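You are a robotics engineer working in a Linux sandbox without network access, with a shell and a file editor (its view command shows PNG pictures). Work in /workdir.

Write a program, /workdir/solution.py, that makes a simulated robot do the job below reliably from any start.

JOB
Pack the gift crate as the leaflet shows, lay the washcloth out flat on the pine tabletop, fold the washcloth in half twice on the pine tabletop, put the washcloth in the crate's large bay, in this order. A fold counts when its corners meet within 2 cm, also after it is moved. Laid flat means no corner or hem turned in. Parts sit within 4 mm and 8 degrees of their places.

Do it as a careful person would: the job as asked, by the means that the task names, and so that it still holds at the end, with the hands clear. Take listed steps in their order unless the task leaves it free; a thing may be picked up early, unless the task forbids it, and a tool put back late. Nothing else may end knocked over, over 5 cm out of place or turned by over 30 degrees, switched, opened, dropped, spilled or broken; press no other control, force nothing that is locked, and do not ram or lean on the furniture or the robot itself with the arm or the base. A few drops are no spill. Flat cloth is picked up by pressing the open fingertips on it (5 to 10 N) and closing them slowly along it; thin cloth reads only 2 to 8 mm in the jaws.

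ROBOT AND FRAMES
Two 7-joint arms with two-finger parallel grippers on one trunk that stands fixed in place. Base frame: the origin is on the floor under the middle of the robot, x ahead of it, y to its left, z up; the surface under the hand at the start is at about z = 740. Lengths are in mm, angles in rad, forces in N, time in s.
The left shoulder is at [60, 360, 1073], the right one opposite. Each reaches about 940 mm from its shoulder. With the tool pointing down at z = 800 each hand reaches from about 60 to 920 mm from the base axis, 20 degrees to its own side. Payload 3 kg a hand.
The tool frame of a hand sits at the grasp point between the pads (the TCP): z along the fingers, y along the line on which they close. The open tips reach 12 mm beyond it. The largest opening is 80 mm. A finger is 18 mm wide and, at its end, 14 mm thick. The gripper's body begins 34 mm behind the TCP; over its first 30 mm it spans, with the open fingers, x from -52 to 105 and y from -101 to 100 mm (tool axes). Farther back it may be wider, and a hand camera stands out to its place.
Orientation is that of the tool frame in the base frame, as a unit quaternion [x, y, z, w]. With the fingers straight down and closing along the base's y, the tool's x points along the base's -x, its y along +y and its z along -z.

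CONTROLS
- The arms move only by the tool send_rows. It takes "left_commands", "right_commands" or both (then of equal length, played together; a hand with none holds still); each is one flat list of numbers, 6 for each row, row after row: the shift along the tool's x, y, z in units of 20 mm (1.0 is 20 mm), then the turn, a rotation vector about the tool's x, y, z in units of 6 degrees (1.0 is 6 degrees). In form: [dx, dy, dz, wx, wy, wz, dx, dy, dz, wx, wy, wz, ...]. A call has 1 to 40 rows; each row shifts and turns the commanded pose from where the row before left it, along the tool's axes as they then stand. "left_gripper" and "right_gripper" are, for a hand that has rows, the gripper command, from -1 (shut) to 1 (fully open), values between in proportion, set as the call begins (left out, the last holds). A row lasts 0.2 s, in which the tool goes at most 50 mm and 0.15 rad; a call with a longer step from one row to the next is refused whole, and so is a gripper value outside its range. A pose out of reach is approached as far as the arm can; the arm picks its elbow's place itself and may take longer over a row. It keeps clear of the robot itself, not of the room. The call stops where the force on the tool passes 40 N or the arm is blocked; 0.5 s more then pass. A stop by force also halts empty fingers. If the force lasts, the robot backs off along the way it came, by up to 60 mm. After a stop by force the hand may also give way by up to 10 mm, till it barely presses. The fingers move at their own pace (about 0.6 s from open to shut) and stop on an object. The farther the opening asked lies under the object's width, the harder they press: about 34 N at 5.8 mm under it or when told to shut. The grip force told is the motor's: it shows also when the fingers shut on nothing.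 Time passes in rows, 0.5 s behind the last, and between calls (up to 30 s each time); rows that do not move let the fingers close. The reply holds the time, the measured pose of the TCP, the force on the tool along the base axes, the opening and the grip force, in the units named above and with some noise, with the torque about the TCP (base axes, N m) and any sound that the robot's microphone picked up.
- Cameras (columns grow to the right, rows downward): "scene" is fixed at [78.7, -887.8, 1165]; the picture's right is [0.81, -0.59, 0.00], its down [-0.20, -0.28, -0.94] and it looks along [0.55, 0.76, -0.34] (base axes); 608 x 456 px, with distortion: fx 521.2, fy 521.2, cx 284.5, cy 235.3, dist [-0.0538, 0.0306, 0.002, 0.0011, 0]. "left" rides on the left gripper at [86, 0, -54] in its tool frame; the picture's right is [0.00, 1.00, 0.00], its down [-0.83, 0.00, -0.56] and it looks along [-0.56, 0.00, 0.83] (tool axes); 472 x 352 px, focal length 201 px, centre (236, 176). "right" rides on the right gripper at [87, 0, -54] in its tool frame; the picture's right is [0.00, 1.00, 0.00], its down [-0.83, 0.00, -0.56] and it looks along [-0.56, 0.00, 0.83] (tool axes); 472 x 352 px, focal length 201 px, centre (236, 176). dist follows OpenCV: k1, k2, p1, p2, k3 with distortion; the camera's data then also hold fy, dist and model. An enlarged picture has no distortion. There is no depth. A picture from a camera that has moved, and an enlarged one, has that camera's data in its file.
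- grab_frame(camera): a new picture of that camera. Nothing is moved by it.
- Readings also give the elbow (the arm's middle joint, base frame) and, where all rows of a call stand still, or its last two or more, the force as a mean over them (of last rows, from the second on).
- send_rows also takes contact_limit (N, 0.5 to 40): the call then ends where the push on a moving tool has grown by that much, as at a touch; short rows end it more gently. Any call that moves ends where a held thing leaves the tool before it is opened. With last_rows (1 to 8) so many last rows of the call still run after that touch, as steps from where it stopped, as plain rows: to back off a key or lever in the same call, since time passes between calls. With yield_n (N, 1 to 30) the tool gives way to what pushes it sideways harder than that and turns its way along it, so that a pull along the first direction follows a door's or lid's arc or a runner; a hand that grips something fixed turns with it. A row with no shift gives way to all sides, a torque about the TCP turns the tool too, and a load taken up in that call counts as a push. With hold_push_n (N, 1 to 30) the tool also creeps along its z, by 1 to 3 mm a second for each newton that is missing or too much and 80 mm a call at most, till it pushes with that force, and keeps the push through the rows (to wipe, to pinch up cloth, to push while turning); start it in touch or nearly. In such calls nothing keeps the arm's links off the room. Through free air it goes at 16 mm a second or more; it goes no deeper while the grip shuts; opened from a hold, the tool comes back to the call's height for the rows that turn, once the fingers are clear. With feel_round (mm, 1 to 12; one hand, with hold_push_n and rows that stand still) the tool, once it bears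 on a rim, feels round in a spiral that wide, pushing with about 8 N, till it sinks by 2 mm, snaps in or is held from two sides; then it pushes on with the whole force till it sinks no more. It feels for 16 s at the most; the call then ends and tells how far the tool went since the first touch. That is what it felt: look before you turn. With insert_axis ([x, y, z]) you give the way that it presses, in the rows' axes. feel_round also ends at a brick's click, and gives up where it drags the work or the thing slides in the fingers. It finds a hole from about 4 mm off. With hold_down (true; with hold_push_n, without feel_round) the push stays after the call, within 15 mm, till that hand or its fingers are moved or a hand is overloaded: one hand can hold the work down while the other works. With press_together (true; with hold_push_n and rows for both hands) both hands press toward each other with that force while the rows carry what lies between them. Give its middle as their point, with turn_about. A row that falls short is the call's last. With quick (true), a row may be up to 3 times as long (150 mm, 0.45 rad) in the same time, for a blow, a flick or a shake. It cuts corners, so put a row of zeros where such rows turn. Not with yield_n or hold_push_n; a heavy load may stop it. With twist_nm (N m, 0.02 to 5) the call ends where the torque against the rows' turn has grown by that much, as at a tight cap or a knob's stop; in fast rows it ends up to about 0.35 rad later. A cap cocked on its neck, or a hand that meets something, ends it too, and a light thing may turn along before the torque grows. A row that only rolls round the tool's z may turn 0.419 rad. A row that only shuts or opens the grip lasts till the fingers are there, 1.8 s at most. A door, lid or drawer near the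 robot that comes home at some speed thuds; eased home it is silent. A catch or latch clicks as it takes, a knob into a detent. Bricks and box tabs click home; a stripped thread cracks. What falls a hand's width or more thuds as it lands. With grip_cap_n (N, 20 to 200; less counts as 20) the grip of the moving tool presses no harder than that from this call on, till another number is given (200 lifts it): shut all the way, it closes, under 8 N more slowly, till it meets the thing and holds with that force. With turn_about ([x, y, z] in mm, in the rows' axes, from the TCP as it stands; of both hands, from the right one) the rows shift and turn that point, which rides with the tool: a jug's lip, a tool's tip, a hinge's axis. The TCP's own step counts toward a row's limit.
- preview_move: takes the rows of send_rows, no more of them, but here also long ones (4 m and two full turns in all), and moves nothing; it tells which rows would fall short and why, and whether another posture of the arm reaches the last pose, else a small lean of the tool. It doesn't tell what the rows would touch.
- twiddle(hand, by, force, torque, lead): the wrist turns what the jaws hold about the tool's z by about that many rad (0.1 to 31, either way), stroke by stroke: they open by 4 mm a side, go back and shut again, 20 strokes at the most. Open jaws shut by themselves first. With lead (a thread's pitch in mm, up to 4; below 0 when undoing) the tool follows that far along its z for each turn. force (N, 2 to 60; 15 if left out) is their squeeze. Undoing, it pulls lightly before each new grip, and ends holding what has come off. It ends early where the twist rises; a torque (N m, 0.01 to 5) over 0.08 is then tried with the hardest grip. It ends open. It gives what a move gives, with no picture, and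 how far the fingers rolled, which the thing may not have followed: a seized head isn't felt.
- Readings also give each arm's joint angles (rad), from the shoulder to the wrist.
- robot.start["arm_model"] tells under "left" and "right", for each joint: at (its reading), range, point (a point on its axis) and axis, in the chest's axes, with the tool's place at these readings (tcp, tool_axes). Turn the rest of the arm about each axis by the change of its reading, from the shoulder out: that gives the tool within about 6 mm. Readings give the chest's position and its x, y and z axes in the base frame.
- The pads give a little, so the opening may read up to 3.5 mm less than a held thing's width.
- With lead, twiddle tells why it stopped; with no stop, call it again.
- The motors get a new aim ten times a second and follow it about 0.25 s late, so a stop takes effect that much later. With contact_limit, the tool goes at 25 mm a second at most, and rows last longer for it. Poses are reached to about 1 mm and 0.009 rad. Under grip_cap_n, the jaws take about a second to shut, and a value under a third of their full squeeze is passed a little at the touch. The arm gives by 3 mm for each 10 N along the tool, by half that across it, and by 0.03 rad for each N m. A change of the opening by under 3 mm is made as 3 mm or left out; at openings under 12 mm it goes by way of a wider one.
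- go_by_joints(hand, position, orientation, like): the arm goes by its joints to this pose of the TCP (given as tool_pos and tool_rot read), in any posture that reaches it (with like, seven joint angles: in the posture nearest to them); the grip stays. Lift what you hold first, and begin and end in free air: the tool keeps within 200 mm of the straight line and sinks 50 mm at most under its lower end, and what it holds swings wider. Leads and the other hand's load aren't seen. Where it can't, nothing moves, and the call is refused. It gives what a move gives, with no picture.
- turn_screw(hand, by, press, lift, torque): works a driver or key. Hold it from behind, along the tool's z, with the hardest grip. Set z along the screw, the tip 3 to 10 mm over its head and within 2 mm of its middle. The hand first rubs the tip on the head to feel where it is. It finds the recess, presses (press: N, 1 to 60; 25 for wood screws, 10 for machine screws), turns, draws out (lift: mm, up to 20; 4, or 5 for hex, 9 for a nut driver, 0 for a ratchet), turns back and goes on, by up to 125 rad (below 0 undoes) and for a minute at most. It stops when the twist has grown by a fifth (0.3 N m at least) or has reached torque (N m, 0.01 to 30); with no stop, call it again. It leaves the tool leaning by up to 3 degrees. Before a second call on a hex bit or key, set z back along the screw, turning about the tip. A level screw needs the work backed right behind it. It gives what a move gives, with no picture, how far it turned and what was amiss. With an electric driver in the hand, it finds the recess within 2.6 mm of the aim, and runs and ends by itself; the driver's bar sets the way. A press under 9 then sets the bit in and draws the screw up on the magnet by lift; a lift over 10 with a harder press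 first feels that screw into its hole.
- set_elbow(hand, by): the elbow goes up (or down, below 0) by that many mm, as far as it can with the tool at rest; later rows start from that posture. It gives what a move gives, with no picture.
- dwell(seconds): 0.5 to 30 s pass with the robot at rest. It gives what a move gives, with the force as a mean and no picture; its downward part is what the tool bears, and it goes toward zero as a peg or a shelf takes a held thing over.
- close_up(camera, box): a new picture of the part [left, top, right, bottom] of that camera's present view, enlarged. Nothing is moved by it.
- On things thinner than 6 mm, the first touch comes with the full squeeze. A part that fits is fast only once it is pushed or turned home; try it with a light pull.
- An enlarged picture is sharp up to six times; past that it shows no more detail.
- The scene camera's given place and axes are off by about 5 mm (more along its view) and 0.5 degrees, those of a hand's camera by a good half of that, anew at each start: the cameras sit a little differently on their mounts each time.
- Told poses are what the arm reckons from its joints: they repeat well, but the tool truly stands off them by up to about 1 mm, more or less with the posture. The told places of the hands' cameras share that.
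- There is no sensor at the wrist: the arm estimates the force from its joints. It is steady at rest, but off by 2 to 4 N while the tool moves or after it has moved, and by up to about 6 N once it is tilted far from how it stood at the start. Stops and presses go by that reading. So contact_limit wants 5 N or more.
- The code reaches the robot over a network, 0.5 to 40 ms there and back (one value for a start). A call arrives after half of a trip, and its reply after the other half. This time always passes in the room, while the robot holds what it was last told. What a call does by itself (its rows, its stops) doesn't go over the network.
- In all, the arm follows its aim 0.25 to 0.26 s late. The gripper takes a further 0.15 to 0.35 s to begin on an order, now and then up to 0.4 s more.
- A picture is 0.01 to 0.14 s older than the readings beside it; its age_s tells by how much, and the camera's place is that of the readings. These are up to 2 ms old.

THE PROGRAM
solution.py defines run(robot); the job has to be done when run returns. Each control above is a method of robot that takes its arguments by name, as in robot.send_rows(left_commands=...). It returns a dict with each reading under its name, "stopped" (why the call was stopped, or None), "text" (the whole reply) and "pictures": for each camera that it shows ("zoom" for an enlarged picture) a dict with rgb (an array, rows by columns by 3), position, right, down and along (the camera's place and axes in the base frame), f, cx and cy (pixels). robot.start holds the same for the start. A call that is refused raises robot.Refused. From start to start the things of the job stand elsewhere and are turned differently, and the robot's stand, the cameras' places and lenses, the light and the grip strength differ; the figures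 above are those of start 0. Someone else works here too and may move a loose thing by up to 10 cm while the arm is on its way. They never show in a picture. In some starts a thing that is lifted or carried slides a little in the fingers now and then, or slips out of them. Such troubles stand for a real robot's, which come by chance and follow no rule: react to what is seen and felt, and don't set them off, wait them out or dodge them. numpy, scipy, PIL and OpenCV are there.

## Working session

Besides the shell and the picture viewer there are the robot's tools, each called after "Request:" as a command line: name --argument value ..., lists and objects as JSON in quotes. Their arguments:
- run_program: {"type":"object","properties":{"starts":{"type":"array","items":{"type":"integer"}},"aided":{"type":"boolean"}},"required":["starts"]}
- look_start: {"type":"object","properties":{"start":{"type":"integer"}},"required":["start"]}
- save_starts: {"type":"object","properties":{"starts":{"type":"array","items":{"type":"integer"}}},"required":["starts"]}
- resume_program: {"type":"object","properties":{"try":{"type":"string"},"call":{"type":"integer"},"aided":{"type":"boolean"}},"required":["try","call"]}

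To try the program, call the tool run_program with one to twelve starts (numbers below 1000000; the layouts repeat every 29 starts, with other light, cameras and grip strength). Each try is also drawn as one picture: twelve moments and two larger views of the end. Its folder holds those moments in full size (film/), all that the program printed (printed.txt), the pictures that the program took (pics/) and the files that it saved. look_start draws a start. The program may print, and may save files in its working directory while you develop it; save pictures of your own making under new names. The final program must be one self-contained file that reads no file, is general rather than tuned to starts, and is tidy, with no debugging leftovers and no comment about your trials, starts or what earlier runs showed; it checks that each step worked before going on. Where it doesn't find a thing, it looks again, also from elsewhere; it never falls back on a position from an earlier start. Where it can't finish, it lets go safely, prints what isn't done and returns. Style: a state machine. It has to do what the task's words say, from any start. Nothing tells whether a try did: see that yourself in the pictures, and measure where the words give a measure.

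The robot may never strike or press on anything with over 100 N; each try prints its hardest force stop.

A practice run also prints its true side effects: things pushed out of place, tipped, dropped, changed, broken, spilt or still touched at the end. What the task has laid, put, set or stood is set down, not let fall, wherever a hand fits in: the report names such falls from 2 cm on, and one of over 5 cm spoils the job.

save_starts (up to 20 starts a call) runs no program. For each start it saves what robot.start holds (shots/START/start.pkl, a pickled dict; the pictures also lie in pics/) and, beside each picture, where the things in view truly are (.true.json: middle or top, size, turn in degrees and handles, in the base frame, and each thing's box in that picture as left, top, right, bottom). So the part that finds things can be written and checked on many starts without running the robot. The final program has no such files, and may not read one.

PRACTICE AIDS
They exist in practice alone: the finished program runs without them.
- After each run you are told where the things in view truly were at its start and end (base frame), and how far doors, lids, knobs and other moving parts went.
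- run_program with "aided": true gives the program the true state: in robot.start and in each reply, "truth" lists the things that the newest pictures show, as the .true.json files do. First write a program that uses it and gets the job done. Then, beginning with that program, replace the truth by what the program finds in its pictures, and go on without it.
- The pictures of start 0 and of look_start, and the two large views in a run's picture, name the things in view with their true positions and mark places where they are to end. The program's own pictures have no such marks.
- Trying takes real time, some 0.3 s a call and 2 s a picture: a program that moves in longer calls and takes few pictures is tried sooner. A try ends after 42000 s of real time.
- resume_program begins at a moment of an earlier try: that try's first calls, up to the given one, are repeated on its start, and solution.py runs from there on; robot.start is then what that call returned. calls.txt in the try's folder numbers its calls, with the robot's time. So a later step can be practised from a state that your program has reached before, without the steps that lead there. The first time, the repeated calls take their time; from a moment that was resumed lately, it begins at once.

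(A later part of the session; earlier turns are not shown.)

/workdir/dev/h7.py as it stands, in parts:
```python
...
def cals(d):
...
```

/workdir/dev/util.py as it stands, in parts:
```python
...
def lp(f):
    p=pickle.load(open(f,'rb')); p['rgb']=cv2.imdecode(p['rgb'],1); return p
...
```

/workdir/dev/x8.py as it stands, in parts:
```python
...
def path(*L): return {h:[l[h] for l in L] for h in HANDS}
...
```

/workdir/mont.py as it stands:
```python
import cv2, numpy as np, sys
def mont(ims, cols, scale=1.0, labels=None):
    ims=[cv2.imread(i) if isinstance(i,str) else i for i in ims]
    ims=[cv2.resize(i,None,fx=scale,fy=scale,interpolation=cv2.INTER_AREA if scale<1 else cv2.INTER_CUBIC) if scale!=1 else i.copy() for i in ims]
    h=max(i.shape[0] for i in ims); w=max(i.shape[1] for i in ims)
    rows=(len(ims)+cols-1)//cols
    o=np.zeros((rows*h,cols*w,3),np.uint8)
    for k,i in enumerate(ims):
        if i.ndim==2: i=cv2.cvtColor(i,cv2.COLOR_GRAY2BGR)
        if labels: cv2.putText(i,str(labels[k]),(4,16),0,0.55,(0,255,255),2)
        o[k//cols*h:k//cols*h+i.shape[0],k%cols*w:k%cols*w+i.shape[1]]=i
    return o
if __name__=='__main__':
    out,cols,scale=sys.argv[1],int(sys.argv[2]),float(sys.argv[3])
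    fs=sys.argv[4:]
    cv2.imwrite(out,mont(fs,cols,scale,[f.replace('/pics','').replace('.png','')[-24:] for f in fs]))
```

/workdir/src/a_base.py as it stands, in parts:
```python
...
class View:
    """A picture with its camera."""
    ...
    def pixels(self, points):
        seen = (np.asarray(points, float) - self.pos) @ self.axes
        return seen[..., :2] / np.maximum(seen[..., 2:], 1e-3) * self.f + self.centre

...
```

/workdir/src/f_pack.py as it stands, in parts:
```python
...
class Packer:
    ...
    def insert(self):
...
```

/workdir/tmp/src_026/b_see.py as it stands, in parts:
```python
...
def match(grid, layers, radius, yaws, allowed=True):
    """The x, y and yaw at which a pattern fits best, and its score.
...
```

Request:
run_program --starts '[240,241,242,243,244,246,247,249]' --aided true

```text
start 240: the program ran to its end; ended at 243 s after 139 calls; force stops 0; side effects: none; picture: runs/027_start240/film.png
truly, at the start (base frame, mm): crate divider middle [578.0, -180.0, 771.0], turned -9.0 degrees; bubble bath bottle middle [554.0, -353.0, 782.0], turned -114.0 degrees; lip balm middle [723.0, -159.0, 769.0], turned -63.0 degrees; guest soap middle [643.0, -286.0, 760.0], turned 142.0 degrees; gift ball middle [741.0, -301.0, 765.0], turned -163.0 degrees; gift ball middle [554.0, -284.0, 765.0], turned -175.0 degrees; gift ball middle [453.0, -285.0, 765.0], turned 162.0 degrees; washcloth middle [683.0, 290.0, 759.0], its own corners [[698.0, 384.0, 743.0], [621.0, 304.0, 743.0], [711.0, 113.0, 743.0], [789.0, 320.0, 745.0]], 37% lying open; pine tabletop top [748.0, 40.0, 740.0], turned -90.0 degrees; crate's large bay top [592.0, -25.0, 745.0], turned -90.0 degrees; divider rest middle [578.0, -180.0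, 749.0], turned -99.0 degrees; pine gift crate middle [656.0, -25.0, 760.0], turned -90.0 degrees; leaflet middle [932.0, -150.0, 873.0], turned -90.0 degrees
truly, at the end (base frame, mm): crate divider middle [578.0, -180.0, 771.0], turned -9.0 degrees; bubble bath bottle middle [505.0, -333.0, 757.0], turned 0.0 degrees; lip balm middle [504.0, -239.0, 750.0], turned -150.0 degrees; guest soap middle [671.0, -278.0, 752.0], turned 112.0 degrees; gift ball middle [720.0, -351.0, 762.0], turned 144.0 degrees; gift ball middle [578.0, -322.0, 765.0], turned -115.0 degrees; gift ball middle [716.0, -254.0, 762.0], turned -170.0 degrees; washcloth middle [683.0, 290.0, 759.0], its own corners [[698.0, 384.0, 743.0], [621.0, 304.0, 743.0], [711.0, 113.0, 743.0], [789.0, 320.0, 745.0]], 37% lying open; pine tabletop top [748.0, 40.0, 740.0], turned -90.0 degrees; crate's large bay top [592.0, -25.0, 745.0], turned -90.0 degrees; pine gift crate middle [656.0, -25.0, 760.0], turned -90.0 degrees; divider rest middle [578.0, -180.0, 749.0], turned -99.0 degrees; leaflet middle [932.0, -150.0, 873.0], turned -90.0 degrees
truly, parts that move: light switch rocker turns from -7 (shut) to 7 (open) degrees: 7 at the start, 7 to 7 on the way, 7 at the end
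]}
  #136 t241.6 R[10] [702.2,-20.5,1031.9] y27.8 l[-6.2,-3.2] F[-2.2,0.8,-1.4] g80.1 
  #137 close_up {'camera': 'right', 'box': [116, 0, 469, 234]}
  #138 t243.0 R[4] [602.7,0.7,1029.9] y33.9 l[-12.4,-8.3] F[-0.7,-0.3,-0.8] g80.1 
  #139 close_up {'camera': 'right', 'box': [78, 0, 378, 288]}
Not done: pack the crate, lay the washcloth flat, fold it once, fold it twice, put it in the bay
CPU 25

start 241: the program ran to its end; ended at 267 s after 148 calls; force stops 0; side effects: none; picture: runs/027_start241/film.png
truly, at the start (base frame, mm): crate divider middle [622.0, -169.0, 771.0], turned 0.0 degrees; bubble bath bottle middle [630.0, -266.0, 782.0], turned -10.0 degrees; lip balm middle [794.0, -242.0, 769.0], turned -160.0 degrees; guest soap middle [676.0, -326.0, 760.0], turned 5.0 degrees; gift ball middle [519.0, -344.0, 765.0], turned -90.0 degrees; gift ball middle [717.0, -261.0, 765.0], turned -46.0 degrees; gift ball middle [535.0, -274.0, 765.0], turned 160.0 degrees; washcloth middle [608.0, 291.0, 759.0], its own corners [[622.0, 379.0, 743.0], [547.0, 304.0, 743.0], [641.0, 116.0, 743.0], [710.0, 320.0, 744.0]], 37% lying open; pine tabletop top [748.0, 40.0, 740.0], turned -90.0 degrees; crate's large bay top [592.0, -25.0, 745.0], turned -90.0 degrees; divider rest middle [622.0, -169.0, 749.0], turned -90.0 degrees; pine gift crate middle [656.0, -25.0, 760.0], turned -90.0 degrees; leaflet middle [936.0, -157.0, 873.0], turned -90.0 degrees
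truly, at the end (base frame, mm): crate divider middle [622.0, -169.0, 771.0], turned 0.0 degrees; bubble bath bottle middle [623.0, -252.0, 757.0], turned 178.0 degrees; lip balm middle [768.0, -288.0, 750.0], turned 151.0 degrees; guest soap middle [676.0, -328.0, 760.0], turned 5.0 degrees; gift ball middle [495.0, -332.0, 763.0], turned -150.0 degrees; gift ball middle [677.0, -245.0, 762.0], turned -113.0 degrees; gift ball middle [508.0, -249.0, 765.0], turned -37.0 degrees; washcloth middle [608.0, 291.0, 759.0], its own corners [[622.0, 379.0, 743.0], [547.0, 304.0, 743.0], [641.0, 116.0, 743.0], [710.0, 320.0, 744.0]], 37% lying open; pine tabletop top [748.0, 40.0, 740.0], turned -90.0 degrees; crate's large bay top [592.0, -25.0, 745.0], turned -90.0 degrees; pine gift crate middle [656.0, -25.0, 760.0], turned -90.0 degrees; divider rest middle [622.0, -169.0, 749.0], turned -90.0 degrees; leaflet middle [936.0, -157.0, 873.0], turned -90.0 degrees
truly, parts that move: light switch rocker turns from -7 (shut) to 7 (open) degrees: 7 at the start, 7 to 7 on the way, 7 at the end
]}
  #145 t265.2 R[10] [700.5,-20.0,1032.5] y27.9 l[-6.3,-3.3] F[-3.1,1.7,-1.6] g80.1 
  #146 close_up {'camera': 'right', 'box': [117, 0, 458, 233]}
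  #147 t266.6 R[4] [600.5,-0.4,1029.8] y33.9 l[-12.7,-8.3] F[-2.4,-0.2,0.5] g80.1 
  #148 close_up {'camera': 'right', 'box': [79, 0, 372, 287]}
Not done: pack the crate, lay the washcloth flat, fold it once, fold it twice, put it in the bay
CPU 28

start 242: the program ran to its end; ended at 304 s after 162 calls; force stops 0; side effects: none; picture: runs/027_start242/film.png
truly, at the start (base frame, mm): crate divider middle [581.0, -177.0, 771.0], turned -2.0 degrees; bubble bath bottle middle [695.0, -345.0, 782.0], turned 84.0 degrees; lip balm middle [737.0, -166.0, 769.0], turned -31.0 degrees; guest soap middle [575.0, -342.0, 760.0], turned 121.0 degrees; gift ball middle [487.0, -269.0, 765.0], turned 138.0 degrees; gift ball middle [619.0, -262.0, 765.0], turned -113.0 degrees; gift ball middle [435.0, -188.0, 765.0], turned -128.0 degrees; washcloth middle [620.0, 304.0, 760.0], its own corners [[668.0, 399.0, 743.0], [573.0, 339.0, 743.0], [583.0, 138.0, 743.0], [733.0, 281.0, 744.0]], 36% lying open; pine tabletop top [698.0, 40.0, 740.0], turned -90.0 degrees; crate's large bay top [542.0, -25.0, 745.0], turned -90.0 degrees; divider rest middle [581.0, -177.0, 749.0], turned -92.0 degrees; leaflet middle [882.0, -150.0, 873.0], turned -90.0 degrees; pine gift crate middle [606.0, -25.0, 760.0], turned -90.0 degrees; light switch rocker middle [984.0, -330.0, 1193.0], turned to 7.0 degrees (shut -7.0, open 7.0)
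truly, at the end (base frame, mm): crate divider middle [581.0, -177.0, 771.0], turned -1.0 degrees; bubble bath bottle middle [696.0, -330.0, 757.0], turned 0.0 degrees; lip balm middle [552.0, -257.0, 750.0], turned 1.0 degrees; guest soap middle [534.0, -330.0, 752.0], turned 130.0 degrees; gift ball middle [472.0, -257.0, 763.0], turned 0.0 degrees; gift ball middle [637.0, -292.0, 762.0], turned 155.0 degrees; gift ball middle [465.0, -351.0, 762.0], turned 24.0 degrees; washcloth middle [620.0, 304.0, 760.0], its own corners [[668.0, 399.0, 743.0], [573.0, 339.0, 743.0], [583.0, 138.0, 743.0], [733.0, 281.0, 744.0]], 36% lying open; pine tabletop top [698.0, 40.0, 740.0], turned -90.0 degrees; crate's large bay top [542.0, -24.0, 745.0], turned -90.0 degrees; pine gift crate middle [606.0, -25.0, 760.0], turned -90.0 degrees; divider rest middle [581.0, -177.0, 749.0], turned -92.0 degrees; leaflet middle [882.0, -150.0, 873.0], turned -90.0 degrees
truly, parts that move: light switch rocker turns from -7 (shut) to 7 (open) degrees: 7 at the start, 7 to 7 on the way, 7 at the end
]}
  #159 t302.0 R[10] [667.7,-12.6,1032.7] y29.8 l[-9.5,-5.4] F[0.8,-1.2,-1.8] g80.0 
  #160 close_up {'camera': 'right', 'box': [116, 0, 460, 237]}
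  #161 t304.1 R[4] [551.1,2.3,1030.6] y36.4 l[-12.1,-8.9] F[-0.5,-2.6,-1.7] g80.0 
  #162 close_up {'camera': 'right', 'box': [75, 0, 378, 286]}
Not done: pack the crate, lay the washcloth flat, fold it once, fold it twice, put it in the bay
CPU 29

start 243: the program ran to its end; ended at 252 s after 140 calls; force stops 0; side effects: none; picture: runs/027_start243/film.png
truly, at the start (base frame, mm): crate divider middle [621.0, -168.0, 771.0], turned 0.0 degrees; bubble bath bottle middle [548.0, -231.0, 782.0], turned 125.0 degrees; lip balm middle [632.0, -339.0, 769.0], turned 169.0 degrees; guest soap middle [562.0, -342.0, 760.0], turned -136.0 degrees; gift ball middle [673.0, -269.0, 765.0], turned -64.0 degrees; gift ball middle [414.0, -214.0, 765.0], turned 108.0 degrees; gift ball middle [491.0, -298.0, 765.0], turned -89.0 degrees; washcloth middle [568.0, 300.0, 759.0], its own corners [[618.0, 395.0, 743.0], [520.0, 337.0, 743.0], [531.0, 135.0, 743.0], [684.0, 276.0, 744.0]], 35% lying open; pine tabletop top [698.0, 40.0, 740.0], turned -90.0 degrees; crate's large bay top [542.0, -25.0, 745.0], turned -90.0 degrees; divider rest middle [621.0, -168.0, 749.0], turned -90.0 degrees; pine gift crate middle [606.0, -25.0, 760.0], turned -90.0 degrees; leaflet middle [882.0, -150.0, 873.0], turned -90.0 degrees
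truly, at the end (base frame, mm): crate divider middle [621.0, -168.0, 771.0], turned 0.0 degrees; bubble bath bottle middle [584.0, -252.0, 757.0], turned 59.0 degrees; lip balm middle [643.0, -329.0, 750.0], turned -150.0 degrees; guest soap middle [560.0, -331.0, 752.0], turned 170.0 degrees; gift ball middle [673.0, -269.0, 765.0], turned -64.0 degrees; gift ball middle [484.0, -223.0, 762.0], turned -107.0 degrees; gift ball middle [461.0, -315.0, 762.0], turned 49.0 degrees; washcloth middle [568.0, 300.0, 759.0], its own corners [[618.0, 395.0, 743.0], [520.0, 337.0, 743.0], [531.0, 135.0, 743.0], [684.0, 276.0, 744.0]], 35% lying open; pine tabletop top [698.0, 40.0, 740.0], turned -90.0 degrees; crate's large bay top [542.0, -25.0, 745.0], turned -90.0 degrees; pine gift crate middle [606.0, -25.0, 760.0], turned -90.0 degrees; divider rest middle [621.0, -168.0, 749.0], turned -90.0 degrees; leaflet middle [882.0, -150.0, 873.0], turned -90.0 degrees
210]}
  #137 t250.5 R[10] [668.6,-11.7,1031.4] y29.7 l[-9.3,-5.8] F[-0.9,0.2,-0.1] g80.0 
  #138 close_up {'camera': 'right', 'box': [111, 0, 457, 238]}
  #139 t251.9 R[4] [551.7,0.8,1029.8] y36.2 l[-12.0,-8.8] F[0.1,1.4,1.1] g80.0 
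  #140 close_up {'camera': 'right', 'box': [70, 0, 373, 287]}
Not done: pack the crate, lay the washcloth flat, fold it once, fold it twice, put it in the bay
CPU 25

start 244: the program ran to its end; ended at 294 s after 161 calls; force stops 0; side effects: none; picture: runs/027_start244/film.png
truly, at the start (base frame, mm): crate divider middle [568.0, -225.0, 771.0], turned -1.0 degrees; bubble bath bottle middle [624.0, -306.0, 782.0], turned 64.0 degrees; lip balm middle [700.0, -259.0, 769.0], turned 155.0 degrees; guest soap middle [643.0, -392.0, 760.0], turned -131.0 degrees; gift ball middle [394.0, -367.0, 765.0], turned -89.0 degrees; gift ball middle [505.0, -313.0, 765.0], turned -57.0 degrees; gift ball middle [410.0, -291.0, 765.0], turned -54.0 degrees; washcloth middle [515.0, 276.0, 759.0], its own corners [[533.0, 366.0, 743.0], [453.0, 290.0, 743.0], [540.0, 103.0, 743.0], [623.0, 309.0, 745.0]], 36% lying open; pine tabletop top [648.0, -10.0, 740.0], turned -90.0 degrees; crate's large bay top [492.0, -75.0, 745.0], turned -90.0 degrees; divider rest middle [568.0, -225.0, 749.0], turned -91.0 degrees; pine gift crate middle [556.0, -75.0, 760.0], turned -90.0 degrees; light switch rocker middle [934.0, -380.0, 1193.0], turned to 7.0 degrees (shut -7.0, open 7.0); leaflet middle [832.0, -200.0, 873.0], turned -90.0 degrees
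truly, at the end (base frame, mm): crate divider middle [568.0, -225.0, 771.0], turned -1.0 degrees; bubble bath bottle middle [597.0, -320.0, 757.0], turned -90.0 degrees; lip balm middle [414.0, -299.0, 750.0], turned 28.0 degrees; guest soap middle [686.0, -389.0, 752.0], turned -158.0 degrees; gift ball middle [407.0, -390.0, 763.0], turned -45.0 degrees; gift ball middle [480.0, -389.0, 765.0], turned -57.0 degrees; gift ball middle [486.0, -272.0, 762.0], turned -155.0 degrees; washcloth middle [515.0, 276.0, 759.0], its own corners [[533.0, 366.0, 743.0], [453.0, 290.0, 743.0], [540.0, 103.0, 743.0], [623.0, 309.0, 745.0]], 36% lying open; pine tabletop top [648.0, -10.0, 740.0], turned -90.0 degrees; crate's large bay top [492.0, -75.0, 745.0], turned -90.0 degrees; pine gift crate middle [556.0, -75.0, 760.0], turned -90.0 degrees; divider rest middle [568.0, -225.0, 749.0], turned -91.0 degrees; leaflet middle [832.0, -200.0, 873.0], turned -90.0 degrees
truly, parts that move: light switch rocker turns from -7 (shut) to 7 (open) degrees: 7 at the start, 7 to 7 on the way, 7 at the end

  #158 t292.9 R[10] [635.8,-53.5,1029.0] y27.9 l[-13.4,-7.2] F[0.1,-0.2,-0.5] g79.9 
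  #159 close_up {'camera': 'right', 'box': [113, 0, 447, 241]}
  #160 t294.3 R[4] [502.2,-48.5,1029.2] y35.0 l[-12.2,-8.7] F[1.9,-0.9,-0.3] g79.9 
  #161 close_up {'camera': 'right', 'box': [75, 0, 376, 286]}
Not done: pack the crate, lay the washcloth flat, fold it once, fold it twice, put it in the bay
CPU 27

start 246: the program ran to its end; ended at 232 s after 129 calls; force stops 0; side effects: none; picture: runs/027_start246/film.png
truly, at the start (base frame, mm): crate divider middle [693.0, -186.0, 771.0], turned 0.0 degrees; bubble bath bottle middle [715.0, -275.0, 782.0], turned 66.0 degrees; lip balm middle [571.0, -158.0, 769.0], turned 84.0 degrees; guest soap middle [849.0, -341.0, 760.0], turned 101.0 degrees; gift ball middle [638.0, -289.0, 765.0], turned -86.0 degrees; gift ball middle [827.0, -250.0, 765.0], turned 129.0 degrees; gift ball middle [559.0, -256.0, 765.0], turned -77.0 degrees; washcloth middle [726.0, 301.0, 759.0], its own corners [[738.0, 394.0, 743.0], [663.0, 314.0, 743.0], [757.0, 129.0, 743.0], [836.0, 338.0, 744.0]], 38% lying open; pine tabletop top [798.0, 40.0, 740.0], turned -90.0 degrees; crate's large bay top [642.0, -25.0, 745.0], turned -90.0 degrees; divider rest middle [693.0, -186.0, 749.0], turned -90.0 degrees; pine gift crate middle [706.0, -25.0, 760.0], turned -90.0 degrees; leaflet middle [982.0, -150.0, 873.0], turned -90.0 degrees
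truly, at the end (base frame, mm): crate divider middle [693.0, -186.0, 771.0], turned 0.0 degrees; bubble bath bottle middle [567.0, -336.0, 757.0], turned 0.0 degrees; lip balm middle [697.0, -247.0, 750.0], turned 1.0 degrees; guest soap middle [841.0, -201.0, 752.0], turned -108.0 degrees; gift ball middle [639.0, -291.0, 765.0], turned -86.0 degrees; gift ball middle [749.0, -300.0, 763.0], turned 32.0 degrees; gift ball middle [616.0, -232.0, 762.0], turned -105.0 degrees; washcloth middle [726.0, 301.0, 759.0], its own corners [[738.0, 394.0, 743.0], [663.0, 314.0, 743.0], [757.0, 129.0, 743.0], [836.0, 338.0, 744.0]], 38% lying open; pine tabletop top [798.0, 40.0, 740.0], turned -90.0 degrees; crate's large bay top [642.0, -25.0, 745.0], turned -90.0 degrees; pine gift crate middle [706.0, -25.0, 760.0], turned -90.0 degrees; divider rest middle [693.0, -186.0, 749.0], turned -90.0 degrees; leaflet middle [982.0, -150.0, 873.0], turned -90.0 degrees
truly, parts that move: light switch rocker turns from -7 (shut) to 7 (open) degrees: 7 at the start, 7 to 7 on the way, 7 at the end
]}
  #126 t230.2 R[11] [727.7,-32.4,1033.1] y25.9 l[-1.0,-0.3] F[-1.0,-0.5,0.5] g80.1 
  #127 close_up {'camera': 'right', 'box': [121, 0, 467, 223]}
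  #128 t231.7 R[4] [655.0,-0.4,1029.2] y31.2 l[-12.6,-7.7] F[-0.7,-0.8,0.9] g80.1 
  #129 close_up {'camera': 'right', 'box': [84, 0, 370, 284]}
Not done: pack the crate, lay the washcloth flat, fold it once, fold it twice, put it in the bay
CPU 26

start 247: the program ran to its end; ended at 283 s after 159 calls; force stops 0; side effects: none; picture: runs/027_start247/film.png
truly, at the start (base frame, mm): crate divider middle [701.0, -72.0, 771.0], turned -6.0 degrees; bubble bath bottle middle [739.0, -204.0, 782.0], turned 50.0 degrees; lip balm middle [652.0, -136.0, 769.0], turned -178.0 degrees; guest soap middle [831.0, -220.0, 760.0], turned 45.0 degrees; gift ball middle [540.0, -236.0, 765.0], turned -83.0 degrees; gift ball middle [660.0, -220.0, 765.0], turned -6.0 degrees; gift ball middle [823.0, -139.0, 765.0], turned -85.0 degrees; washcloth middle [686.0, 403.0, 759.0], its own corners [[700.0, 491.0, 743.0], [626.0, 417.0, 743.0], [715.0, 228.0, 743.0], [791.0, 433.0, 744.0]], 37% lying open; pine tabletop top [798.0, 140.0, 740.0], turned -90.0 degrees; crate's large bay top [641.0, 75.0, 745.0], turned -90.0 degrees; divider rest middle [701.0, -72.0, 749.0], turned -96.0 degrees; pine gift crate middle [706.0, 75.0, 760.0], turned -90.0 degrees
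truly, at the end (base frame, mm): crate divider middle [701.0, -71.0, 771.0], turned -5.0 degrees; bubble bath bottle middle [743.0, -228.0, 757.0], turned 0.0 degrees; lip balm middle [604.0, -121.0, 750.0], turned 60.0 degrees; guest soap middle [555.0, -165.0, 752.0], turned -136.0 degrees; gift ball middle [555.0, -239.0, 763.0], turned -151.0 degrees; gift ball middle [636.0, -198.0, 762.0], turned 26.0 degrees; gift ball middle [805.0, -127.0, 762.0], turned 31.0 degrees; washcloth middle [686.0, 403.0, 759.0], its own corners [[700.0, 491.0, 743.0], [626.0, 417.0, 743.0], [715.0, 228.0, 743.0], [791.0, 433.0, 744.0]], 37% lying open; pine tabletop top [798.0, 140.0, 740.0], turned -90.0 degrees; crate's large bay top [641.0, 75.0, 745.0], turned -90.0 degrees; pine gift crate middle [706.0, 75.0, 760.0], turned -90.0 degrees; divider rest middle [701.0, -72.0, 749.0], turned -96.0 degrees; leaflet middle [982.0, -50.0, 873.0], turned -90.0 degrees
truly, parts that move: light switch rocker turns from -7 (shut) to 7 (open) degrees: 7 at the start, 7 to 7 on the way, 7 at the end
, 219]}
  #156 t281.2 R[12] [705.0,48.9,1028.7] y32.4 l[4.3,2.4] F[-0.5,-2.1,0.5] g80.1 
  #157 close_up {'camera': 'right', 'box': [114, 0, 472, 220]}
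  #158 t282.6 R[4] [622.1,79.4,1033.0] y38.1 l[-5.4,-4.3] F[1.9,-0.5,1.1] g80.1 
  #159 close_up {'camera': 'right', 'box': [74, 0, 378, 269]}
Not done: pack the crate, lay the washcloth flat, fold it once, fold it twice, put it in the bay
CPU 25

start 249: the program ran to its end; ended at 257 s after 148 calls; force stops 0; side effects: none; picture: runs/027_start249/film.png
truly, at the start (base frame, mm): crate divider middle [648.0, -135.0, 771.0], turned 0.0 degrees; bubble bath bottle middle [492.0, -121.0, 782.0], turned 166.0 degrees; lip balm middle [469.0, -241.0, 769.0], turned -8.0 degrees; guest soap middle [775.0, -225.0, 760.0], turned -158.0 degrees; gift ball middle [534.0, -292.0, 765.0], turned -165.0 degrees; gift ball middle [688.0, -262.0, 765.0], turned 90.0 degrees; gift ball middle [579.0, -207.0, 765.0], turned -136.0 degrees; washcloth middle [667.0, 382.0, 758.0], its own corners [[655.0, 479.0, 743.0], [603.0, 388.0, 743.0], [716.0, 218.0, 743.0], [766.0, 442.0, 745.0]], 37% lying open; pine tabletop top [748.0, 90.0, 740.0], turned -90.0 degrees; crate's large bay top [592.0, 25.0, 745.0], turned -90.0 degrees; divider rest middle [648.0, -135.0, 749.0], turned -90.0 degrees; pine gift crate middle [656.0, 25.0, 760.0], turned -90.0 degrees; light switch rocker middle [1034.0, -280.0, 1193.0], turned to 7.0 degrees (shut -7.0, open 7.0); leaflet middle [932.0, -100.0, 873.0], turned -90.0 degrees
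truly, at the end (base frame, mm): crate divider middle [648.0, -135.0, 771.0], turned 0.0 degrees; bubble bath bottle middle [617.0, -283.0, 757.0], turned -150.0 degrees; lip balm middle [505.0, -132.0, 750.0], turned -150.0 degrees; guest soap middle [767.0, -219.0, 752.0], turned 148.0 degrees; gift ball middle [534.0, -292.0, 765.0], turned -165.0 degrees; gift ball middle [671.0, -258.0, 762.0], turned -71.0 degrees; gift ball middle [541.0, -205.0, 765.0], turned -35.0 degrees; washcloth middle [667.0, 382.0, 758.0], its own corners [[655.0, 479.0, 743.0], [603.0, 388.0, 743.0], [716.0, 218.0, 743.0], [766.0, 442.0, 745.0]], 37% lying open; pine tabletop top [748.0, 90.0, 740.0], turned -90.0 degrees; crate's large bay top [592.0, 25.0, 745.0], turned -90.0 degrees; pine gift crate middle [656.0, 25.0, 760.0], turned -90.0 degrees; divider rest middle [648.0, -135.0, 749.0], turned -90.0 degrees; leaflet middle [932.0, -100.0, 873.0], turned -90.0 degrees
truly, parts that move: light switch rocker turns from -7 (shut) to 7 (open) degrees: 7 at the start, 7 to 7 on the way, 7 at the end
]}
  #145 t255.1 R[11] [687.2,18.8,1032.4] y31.0 l[-2.7,-1.7] F[-1.1,0.3,-1.2] g79.9 
  #146 close_up {'camera': 'right', 'box': [114, 0, 472, 230]}
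  #147 t256.5 R[4] [601.4,50.9,1029.4] y37.3 l[-11.9,-9.1] F[-2.0,-0.2,-0.2] g79.9 
  #148 close_up {'camera': 'right', 'box': [71, 0, 375, 287]}
Not done: pack the crate, lay the washcloth flat, fold it once, fold it twice, put it in the bay
CPU 32
```

```bash
cd /workdir; for d in runs/027_*; do echo $d; grep -E "^(TOPPLED|NOTOPPLE|FAILED|CRASH)" $d/printed.txt | cut -c1-140; done
```

```text
runs/027_start240
TOPPLED bottle 55 az -90 [ 503.6 -322.8  786.3] ([505.0, -333.0, 757.0], 0.0, 90)
TOPPLED blue ball 20 az -60 [ 583.1 -330.8  767.2] ([578.0, -322.0, 765.0], -115.0, 0)
TOPPLED green ball 40 az -90 [ 725.1 -218.9  767.5] ([714.0, -254.0, 762.0], -172.0, 114)
FAILED the right hand was stopped on its way: stopped in row 4 (right hand): the held thing left the tool; the commanded pose is now the mea
TOPPLED lip balm 55 az -60 [ 496.6 -230.4  775.5] ([504.0, -239.0, 750.0], -150.0, 90)
FAILED the right hand was stopped on its way: stopped in row 5 (right hand): the held thing left the tool; the commanded pose is now the mea
runs/027_start241
TOPPLED bottle 55 az -90 [ 624.1 -240.7  786.6] ([623.0, -252.0, 757.0], 178.0, 90)
TOPPLED blue ball 25 az -180 [ 717.2 -251.4  767.4] ([677.0, -245.0, 762.0], -113.0, 114)
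TOPPLED green ball 45 az 90 [ 503.6 -245.9  765.6] ([508.0, -249.0, 765.0], -37.0, 45)
TOPPLED pink ball 85 az -60 [ 500.2 -326.4  769.8] ([495.0, -332.0, 763.0], -150.0, 90)
TOPPLED lip balm 55 az -120 [ 771.2 -279.4  775.4] ([768.0, -288.0, 750.0], 151.0, 90)
FAILED the soap is not in the jaws
runs/027_start242
TOPPLED bottle 55 az 90 [ 696.1 -342.2  786.1] ([696.0, -330.0, 757.0], 0.0, 90)
TOPPLED blue ball 30 az -60 [ 615.4 -259.7  767. ] ([632.0, -295.0, 762.0], 155.0, 114)
TOPPLED green ball 55 az -90 [ 455.8 -326.8  767.3] ([465.0, -351.0, 762.0], 24.0, 114)
TOPPLED pink ball 90 az 90 [ 455.7 -257.2  770.4] ([472.0, -257.0, 763.0], 0.0, 90)
TOPPLED lip balm 55 az 90 [ 555.8 -265.9  774.9] ([552.0, -257.0, 750.0], 1.0, 90)
TOPPLED soap 55 az 30 [ 525.9 -336.9  765.3] ([534.0, -330.0, 752.0], 130.0, 90)
runs/027_start243
TOPPLED bottle 55 az -30 [ 576.2 -246.9  785.2] ([584.0, -252.0, 757.0], 59.0, 90)
TOPPLED blue ball 35 az -30 [ 452.8 -200.4  767.6] ([484.0, -223.0, 762.0], -107.0, 114)
TOPPLED green ball 65 az 90 [ 455.5 -338.1  768.9] ([461.0, -315.0, 762.0], 49.0, 114)
NOTOPPLE pink ball 95
TOPPLED lip balm 55 az -60 [ 637.9 -320.2  774.4] ([643.0, -329.0, 750.0], -150.0, 90)
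TOPPLED soap 55 az -90 [ 555.4 -320.7  764.6] ([560.0, -331.0, 752.0], 170.0, 90)
runs/027_start244
TOPPLED bottle 55 az 0 [ 584.2 -321.4  785.5] ([597.0, -320.0, 757.0], -90.0, 90)
TOPPLED blue ball 20 az 29 [ 493.4 -381.8  767.5] ([480.0, -389.0, 765.0], -57.0, 0)
TOPPLED green ball 40 az 90 [ 495.3 -304.6  766.7] ([486.0, -272.0, 762.0], -155.0, 114)
TOPPLED pink ball 75 az 90 [ 404.9 -387.5  769.6] ([407.0, -390.0, 763.0], -45.0, 71)
TOPPLED lip balm 55 az 120 [ 412.7 -314.5  775.9] ([414.0, -299.0, 750.0], 28.0, 90)
TOPPLED soap 55 az 120 [ 681.2 -391.8  765.7] ([686.0, -389.0, 752.0], -158.0, 90)
runs/027_start246
TOPPLED bottle 55 az -90 [ 565.7 -321.1  786.5] ([567.0, -336.0, 757.0], 0.0, 90)
TOPPLED blue ball 30 az -60 [ 733.  -277.   768.2] ([749.0, -300.0, 763.0], 32.0, 90)
FAILED the right hand was stopped on its way: stopped in row 5 (right hand): the held thing left the tool; the commanded pose is now the mea
NOTOPPLE pink ball 90
TOPPLED lip balm 55 az -90 [ 695.6 -237.1  775.1] ([697.0, -247.0, 750.0], 1.0, 90)
TOPPLED soap 55 az 150 [ 845.3 -206.3  764.8] ([841.0, -201.0, 752.0], -108.0, 90)
runs/027_start247
TOPPLED bottle 55 az 90 [ 744.3 -239.   786.3] ([743.0, -228.0, 757.0], 0.0, 90)
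TOPPLED blue ball 35 az 90 [ 644.9 -232.8  765.8] ([636.0, -198.0, 762.0], 26.0, 114)
TOPPLED green ball 65 az 120 [ 817.  -144.6  775.9] ([805.0, -127.0, 762.0], 31.0, 114)
TOPPLED pink ball 95 az 120 [ 557.3 -234.4  771.1] ([555.0, -239.0, 763.0], -151.0, 90)
TOPPLED lip balm 55 az 150 [ 616.7 -127.6  774.9] ([604.0, -121.0, 750.0], 60.0, 90)
TOPPLED soap 55 az 120 [ 559.2 -169.6  763.8] ([555.0, -165.0, 752.0], -136.0, 90)
runs/027_start249
TOPPLED bottle 55 az -60 [ 610.6 -272.1  785. ] ([617.0, -283.0, 757.0], -150.0, 90)
TOPPLED blue ball 25 az 150 [ 707.2 -282.4  768.2] ([671.0, -258.0, 762.0], -71.0, 114)
TOPPLED green ball 45 az 0 [ 540.2 -200.8  766.9] ([541.0, -205.0, 765.0], -35.0, 45)
NOTOPPLE pink ball 85
TOPPLED lip balm 55 az 120 [ 511.3 -142.6  775.3] ([505.0, -132.0, 750.0], -150.0, 90)
TOPPLED soap 55 az -120 [ 770.4 -210.6  765. ] ([767.0, -219.0, 752.0], 148.0, 90)
```

```bash
cd /workdir && cat dev/util.py dev/h7.py dev/pv.py; ls runs/027_start240 | head -20
```

```text
import sys,glob,pickle,os
sys.path[:0]=['/workdir','/workdir/dev']
import numpy as np, cv2
from mont import mont
np.set_printoptions(precision=2,suppress=True,linewidth=170)
def src(): return ''.join(open(f).read() for f in sorted(glob.glob('/workdir/src/*.py')))
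def lp(f):
    p=pickle.load(open(f,'rb')); p['rgb']=cv2.imdecode(p['rgb'],1); return p
def rundir(n):
    n,_,s=str(n).partition('.')
    return sorted(glob.glob('/workdir/runs/%03d_*'%int(n)+('t'+s if s else '')))[0]
def overlay(v,lines,size=440,pad=8,gain=True):
    px=np.vstack([v.pixels(l).reshape(-1,2) for l in lines if len(l)]); lo=np.maximum(px.min(0)-pad,-5); hi=np.minimum(px.max(0)+pad,[477,357]); k=size/max(hi-lo)
    im=cv2.warpAffine(v.rgb[...,::-1],np.array([[k,0,-lo[0]*k],[0,k,-lo[1]*k]]),tuple(np.int32((hi-lo)*k)),flags=cv2.INTER_CUBIC)
    if gain: im=np.uint8(np.clip(im*(230/max(np.percentile(im,99),1)),0,255))
    for l,c in zip(lines,((0,255,0),(255,0,255),(255,255,0),(0,0,255))):
        for a in (v.pixels(l.mean(1))-lo)*k: cv2.circle(im,tuple(np.int32(a*16)),18,c,-1,cv2.LINE_AA,4)
    return im
import sys,re; sys.path.insert(0,'dev')
from h3 import *
def cals(d):
    f=d+'/cal.pk'
    if not os.path.exists(f):
        out={}
        P={int(x[-7:-4]):lp(x) for x in sorted(glob.glob(d+'/c[0-9]*.pkl'))[:20]}
        t=[t for p in P.values() for t in truth(p,'pine gift crate')][0]
        for h in HANDS:
            k=[n for n in P if P[n]['cam']==h][1:6]; cr=Crate(leaflet_parts()); cr.spot=np.r_[t['centre'][:2],0,0]
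            vs=[View(P[n]) for n in k]; spot,mount,_=cr.calibrate(vs,[[Gripper(*pose_of(P[n],h))] for n in k])
            seam=placed(strokes([(98,-85,35),(98,85,35)]),spot)
            out[h]=mount,np.median([v.sample(seam,tones(v)).reshape(-1,3) for v in vs],(0,1))*[0,1,1]+[0,-.05,.1]
        pickle.dump(out,open(f,'wb'))
    return pickle.load(open(f,'rb'))
def sightings(d):
    """(picture number, part name, logged spot, share) for crate sightings while carrying"""
    out=[]; part=None; last=None; held=False
    for l in open(d+'/printed.txt'):
        if l.startswith('PLAN'): part=re.match(r'PLAN (.*) (left|right)',l)[1]
        if l.startswith('check_crate'): break
        m=re.match(r'\s+#(\d+) close_up',l)
        if m: last=int(m[1])
        if 'grip_cap' in l: held=True
        if l.startswith('  crate') and held:
            v=[float(x) for x in re.findall(r'-?\d+\.?\d*',l)]; out.append((last,part,np.array(v[:4]),v[4])); held=False
    return out
if __name__=='__main__':
  ims=[];lab=[]
  for d in sorted(glob.glob('runs/019_*')):
    s=d.split('start')[1]; C=cals(d); o=s
    for n,name,spot,share in sightings(d):
        p=lp(d+'/c%03d.pkl'%n); t=truth(p,'pine gift crate') or truth(p,"crate's large bay")
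        if not t: o+=' %s ?'%name[:3]; continue
        t=t[0]; c=np.array(t.get('centre') or t.get('top'))[:2]+((64.5,0) if 'bay' in t['name'] else 0)
        e=spot[:2]-c; o+=' %s %.1f,%.1f,%.1f %.2f|'%(name[:3],*e,spot[2],share)
        if (abs(e).max()>3 or share<0.5) and len(ims)<8 and lab.count(s)<2:
            v=View(p,C[p['cam']][0]); im=np.uint8(np.clip(v.rgb[...,::-1]*(230/np.percentile(v.rgb,99)),0,255))
            ims.append(im); lab.append(s)
    print(o)
  cv2.imwrite('tmp/a.png',mont(ims,4,0.9,lab))
# pv.py cols size RUN.START:n,n ... : montage of pickled pictures, brightened
import sys; sys.path.insert(0,'dev')
from util import *
cols,size=int(sys.argv[1]),int(sys.argv[2]); ims=[]
for a in sys.argv[3:]:
    rs,ns=a.split(':'); r,s=rs.split('.')
    for n in ns.split(','):
        p=lp('runs/%s_start%s/c%03d.pkl'%(r,s,int(n))); im=p['rgb'][...,::-1]
        im=np.uint8(np.clip(im*(240/np.percentile(im,99.5)),0,255)); k=size/max(im.shape[:2])
        im=cv2.resize(im,None,fx=k,fy=k,interpolation=cv2.INTER_AREA); im=im[:size*3//4]; c=np.zeros((size*3//4,size,3),np.uint8); c[:im.shape[0],:im.shape[1]]=im[:size,:size]
        cv2.putText(c,'%s:%s'%(s,n),(3,14),0,.5,(255,255,0),1); ims.append(c)
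ims+=[ims[0]*0]*(-len(ims)%cols)
cv2.imwrite('tmp/a.png',np.vstack([np.hstack(ims[i:i+cols]) for i in range(0,len(ims),cols)]))
c004.pkl
c005.pkl
c007.pkl
c009.pkl
c011.pkl
c013.pkl
c015.pkl
c017.pkl
c019.pkl
c021.pkl
c024.pkl
c026.pkl
c028.pkl
c030.pkl
c032.pkl
c035.pkl
c037.pkl
c039.pkl
c041.pkl
c050.pkl
```

```bash
cd /workdir; cat dev/h3.py; cat > dev/m1.py <<'E'
import sys,re; sys.path.insert(0,'dev')
from h7 import *
def data():
    out=[]
    for d in sorted(glob.glob('runs/027_*')):
        C=cals(d); cur=None
        for l in open(d+'/printed.txt'):
            m=re.match(r'TOPPLED (.*) \d+ az (-?\d+) .*\((\[.*\]), (.*), (\d+)\)',l)
            if m: cur=dict(d=d,s=d[-3:],name=m[1],az=int(m[2]),c=np.array(eval(m[3])),yaw=float(m[4]),tilt=int(m[5]),n=[],C=C); out.append(cur)
            if l.startswith('SURVEY'): cur=dict(d=d,s=d[-3:],name='survey',n=[],C=C); out.append(cur)
            m=re.match(r'\s+#(\d+) close_up',l)
            if m and cur and len(cur['n'])<4: cur['n'].append(int(m[1]))
    for e in out:
        e['P']=[lp(e['d']+'/c%03d.pkl'%n) for n in e['n']]; e['V']=[View(p,e['C']['right'][0]) for p in e['P']]; e['white']=e['C']['right'][1]
    return out
def tile(im,size,lab=''):
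    k=size/max(im.shape[:2]); im=cv2.resize(im,None,fx=k,fy=k,interpolation=cv2.INTER_AREA); c=np.zeros((size,size,3),np.uint8); c[:im.shape[0],:im.shape[1]]=im[:size,:size]
    cv2.putText(c,lab,(3,12),0,.42,(0,0,0),1); return c
def sheet(ims,cols):
    ims=ims+[ims[0]*0]*(-len(ims)%cols); cv2.imwrite('tmp/a.png',np.vstack([np.hstack(ims[i:i+cols]) for i in range(0,len(ims),cols)]))
def crop(v,c,r,size):
    px=v.pixels(c); s=r*v.f/((c-v.pos)@v.axes[:,2]); k=size/2/s
    im=cv2.warpAffine(v.rgb[...,::-1],np.array([[k,0,size/2-px[0]*k],[0,k,size/2-px[1]*k]]),(size,size),flags=cv2.INTER_LINEAR)
    return np.uint8(np.clip(im*(235/max(np.percentile(im,99),1)),0,255))
if __name__=='__main__':
    D=[e for e in data() if 'ball' in e['name']]; D=[D[i] for i in eval(sys.argv[1])]
    print([t for t in D[0]['P'][0]['truth'] if 'ball' in t['name']][0])
    sheet([tile(crop(v,e['c'],32,230),230,'%s t%d'%(e['s'],e['tilt'])) for e in D for v in e['V']],8)
E
python3 dev/m1.py "range(10)"
```

```text
import sys; sys.path.insert(0,'dev')
from util import *
exec(src())
def pose_of(p,h='right'):
    a=Arms.__new__(Arms); a.now=p['read']; return a.pose(h),a.gap(h)
def truth(p,name):
    return [t for t in p['truth'] or [] if t['name']==name]
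def load(run):
    f=f'tmp/cal{run}.pkl'
    C=pickle.load(open(f,'rb')) if os.path.exists(f) else {}
    out={}
    for d in sorted(glob.glob(f'runs/{run}_*')):
        P={int(x[-7:-4]):lp(x) for x in sorted(glob.glob(d+'/c[0-9]*.pkl'))}
        if d not in C:
            k=[n for n in P if P[n]['cam']=='right']; cr=Crate(leaflet_parts())
            cr.spot=np.r_[truth(P[k[1]],'pine gift crate')[0]['centre'][:2],0,0]
            C[d]=cr.calibrate([View(P[n]) for n in k[1:6]],[[Gripper(*pose_of(P[n]))] for n in k[1:6]])
        out[int(d.split('start')[1])]=P,C[d]
    pickle.dump(C,open(f,'wb')); return out
if __name__=='__main__':
    D=load('013'); ims=[]; lab=[]
    for s,(P,(spot,mount,share)) in D.items():
        k=[n for n in P if P[n]['cam']=='right']; dv=leaflet_parts()[0]; o=''
        for name in ('crate divider','guest soap','lip balm','bubble bath bottle','pine gift crate','washcloth'):
            c=[(n,t['centre']) for n in list(P)[:22] for t in truth(P[n],name)]
            j=[(b[0],np.subtract(b[1],a[1]).tolist()) for a,b in zip(c,c[1:]) if np.linalg.norm(np.subtract(a[1],b[1]))>6]
            if j and abs(j[0][1][2])<3: print('   jump',s,name,j[0])
        t=truth(P[k[6]],'crate divider')[0]; tr=np.r_[t['centre'][:2],t['yaw'],5]
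        for ns in ([k[6]],[k[7]],k[6:8],[k[9]]):
            f,sh=dv.measure([View(P[n],mount) for n in ns],tr+[1.5,0,0,0]); o+=' %s %.2f'%((f-tr)[:3].round(1),sh)
        print(s,o)
        if s in(59,60,75,70):
            for n in [k[7]]+k[9:12]: ims.append(np.uint8(np.clip(P[n]['rgb'][...,::-1]*(230/np.percentile(P[n]['rgb'],99)),0,255))); lab.append(f'{s}:{n}')
    cv2.imwrite('tmp/a.png',mont(ims,4,0.8,lab))
{'name': 'gift ball', 'centre': [741.0, -301.0, 765.0], 'size': [48.0, 46.0, 51.0], 'yaw': -163.0, 'tilt': 0, 'foot_top_z': [740.0, 791.0]}
```

View /workdir/tmp/a.png

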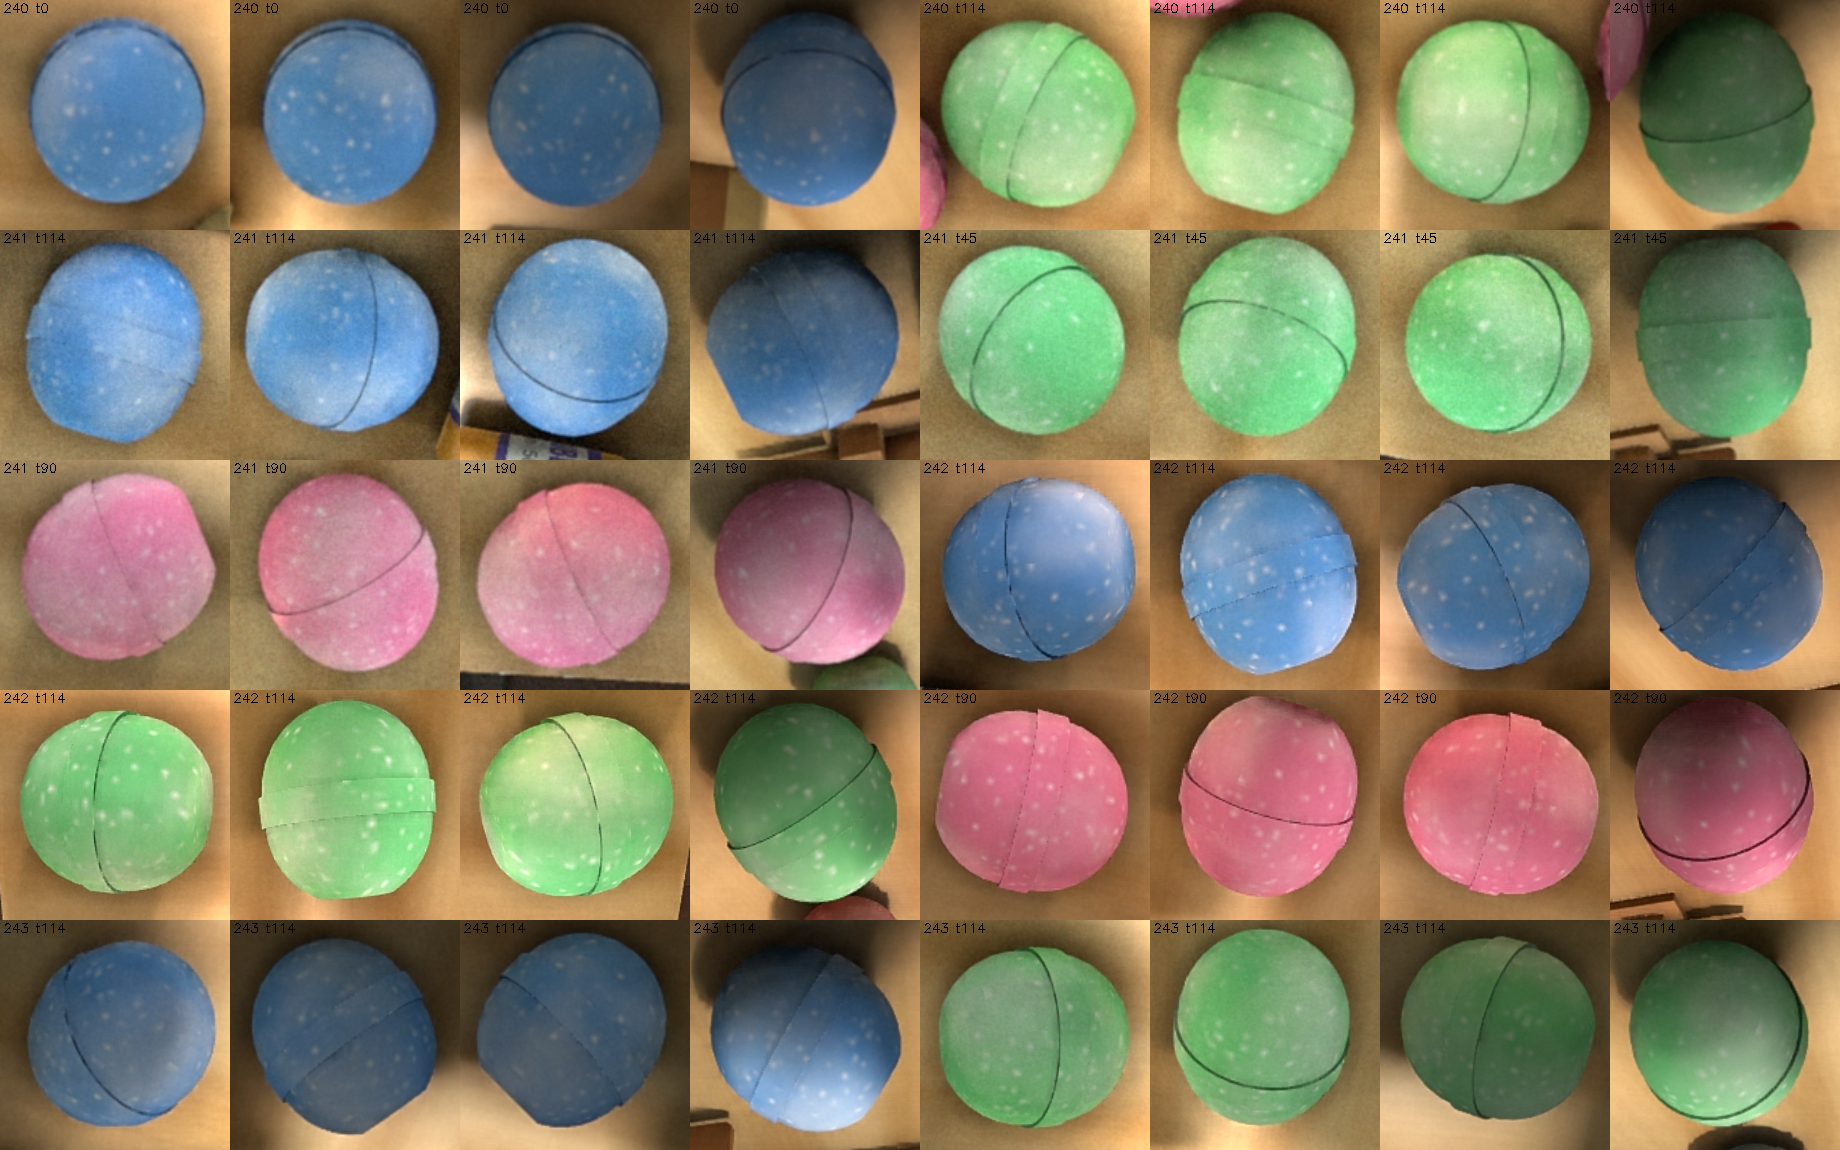

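```bash
cd /workdir; cat > dev/m2.py <<'E'
import sys; sys.path.insert(0,'dev')
from m1 import *
D=data(); ims=[]
for nm,r in (('bottle',55),('lip balm',42),('soap',45)):
    for e in [e for e in D if e['name']==nm][:4]:
        ims+=[tile(crop(v,e['c'],r,200),200,e['s']) for v in e['V'][1::2]]
sheet(ims,8)
E
python3 dev/m2.py
```

```text
(no output)
```

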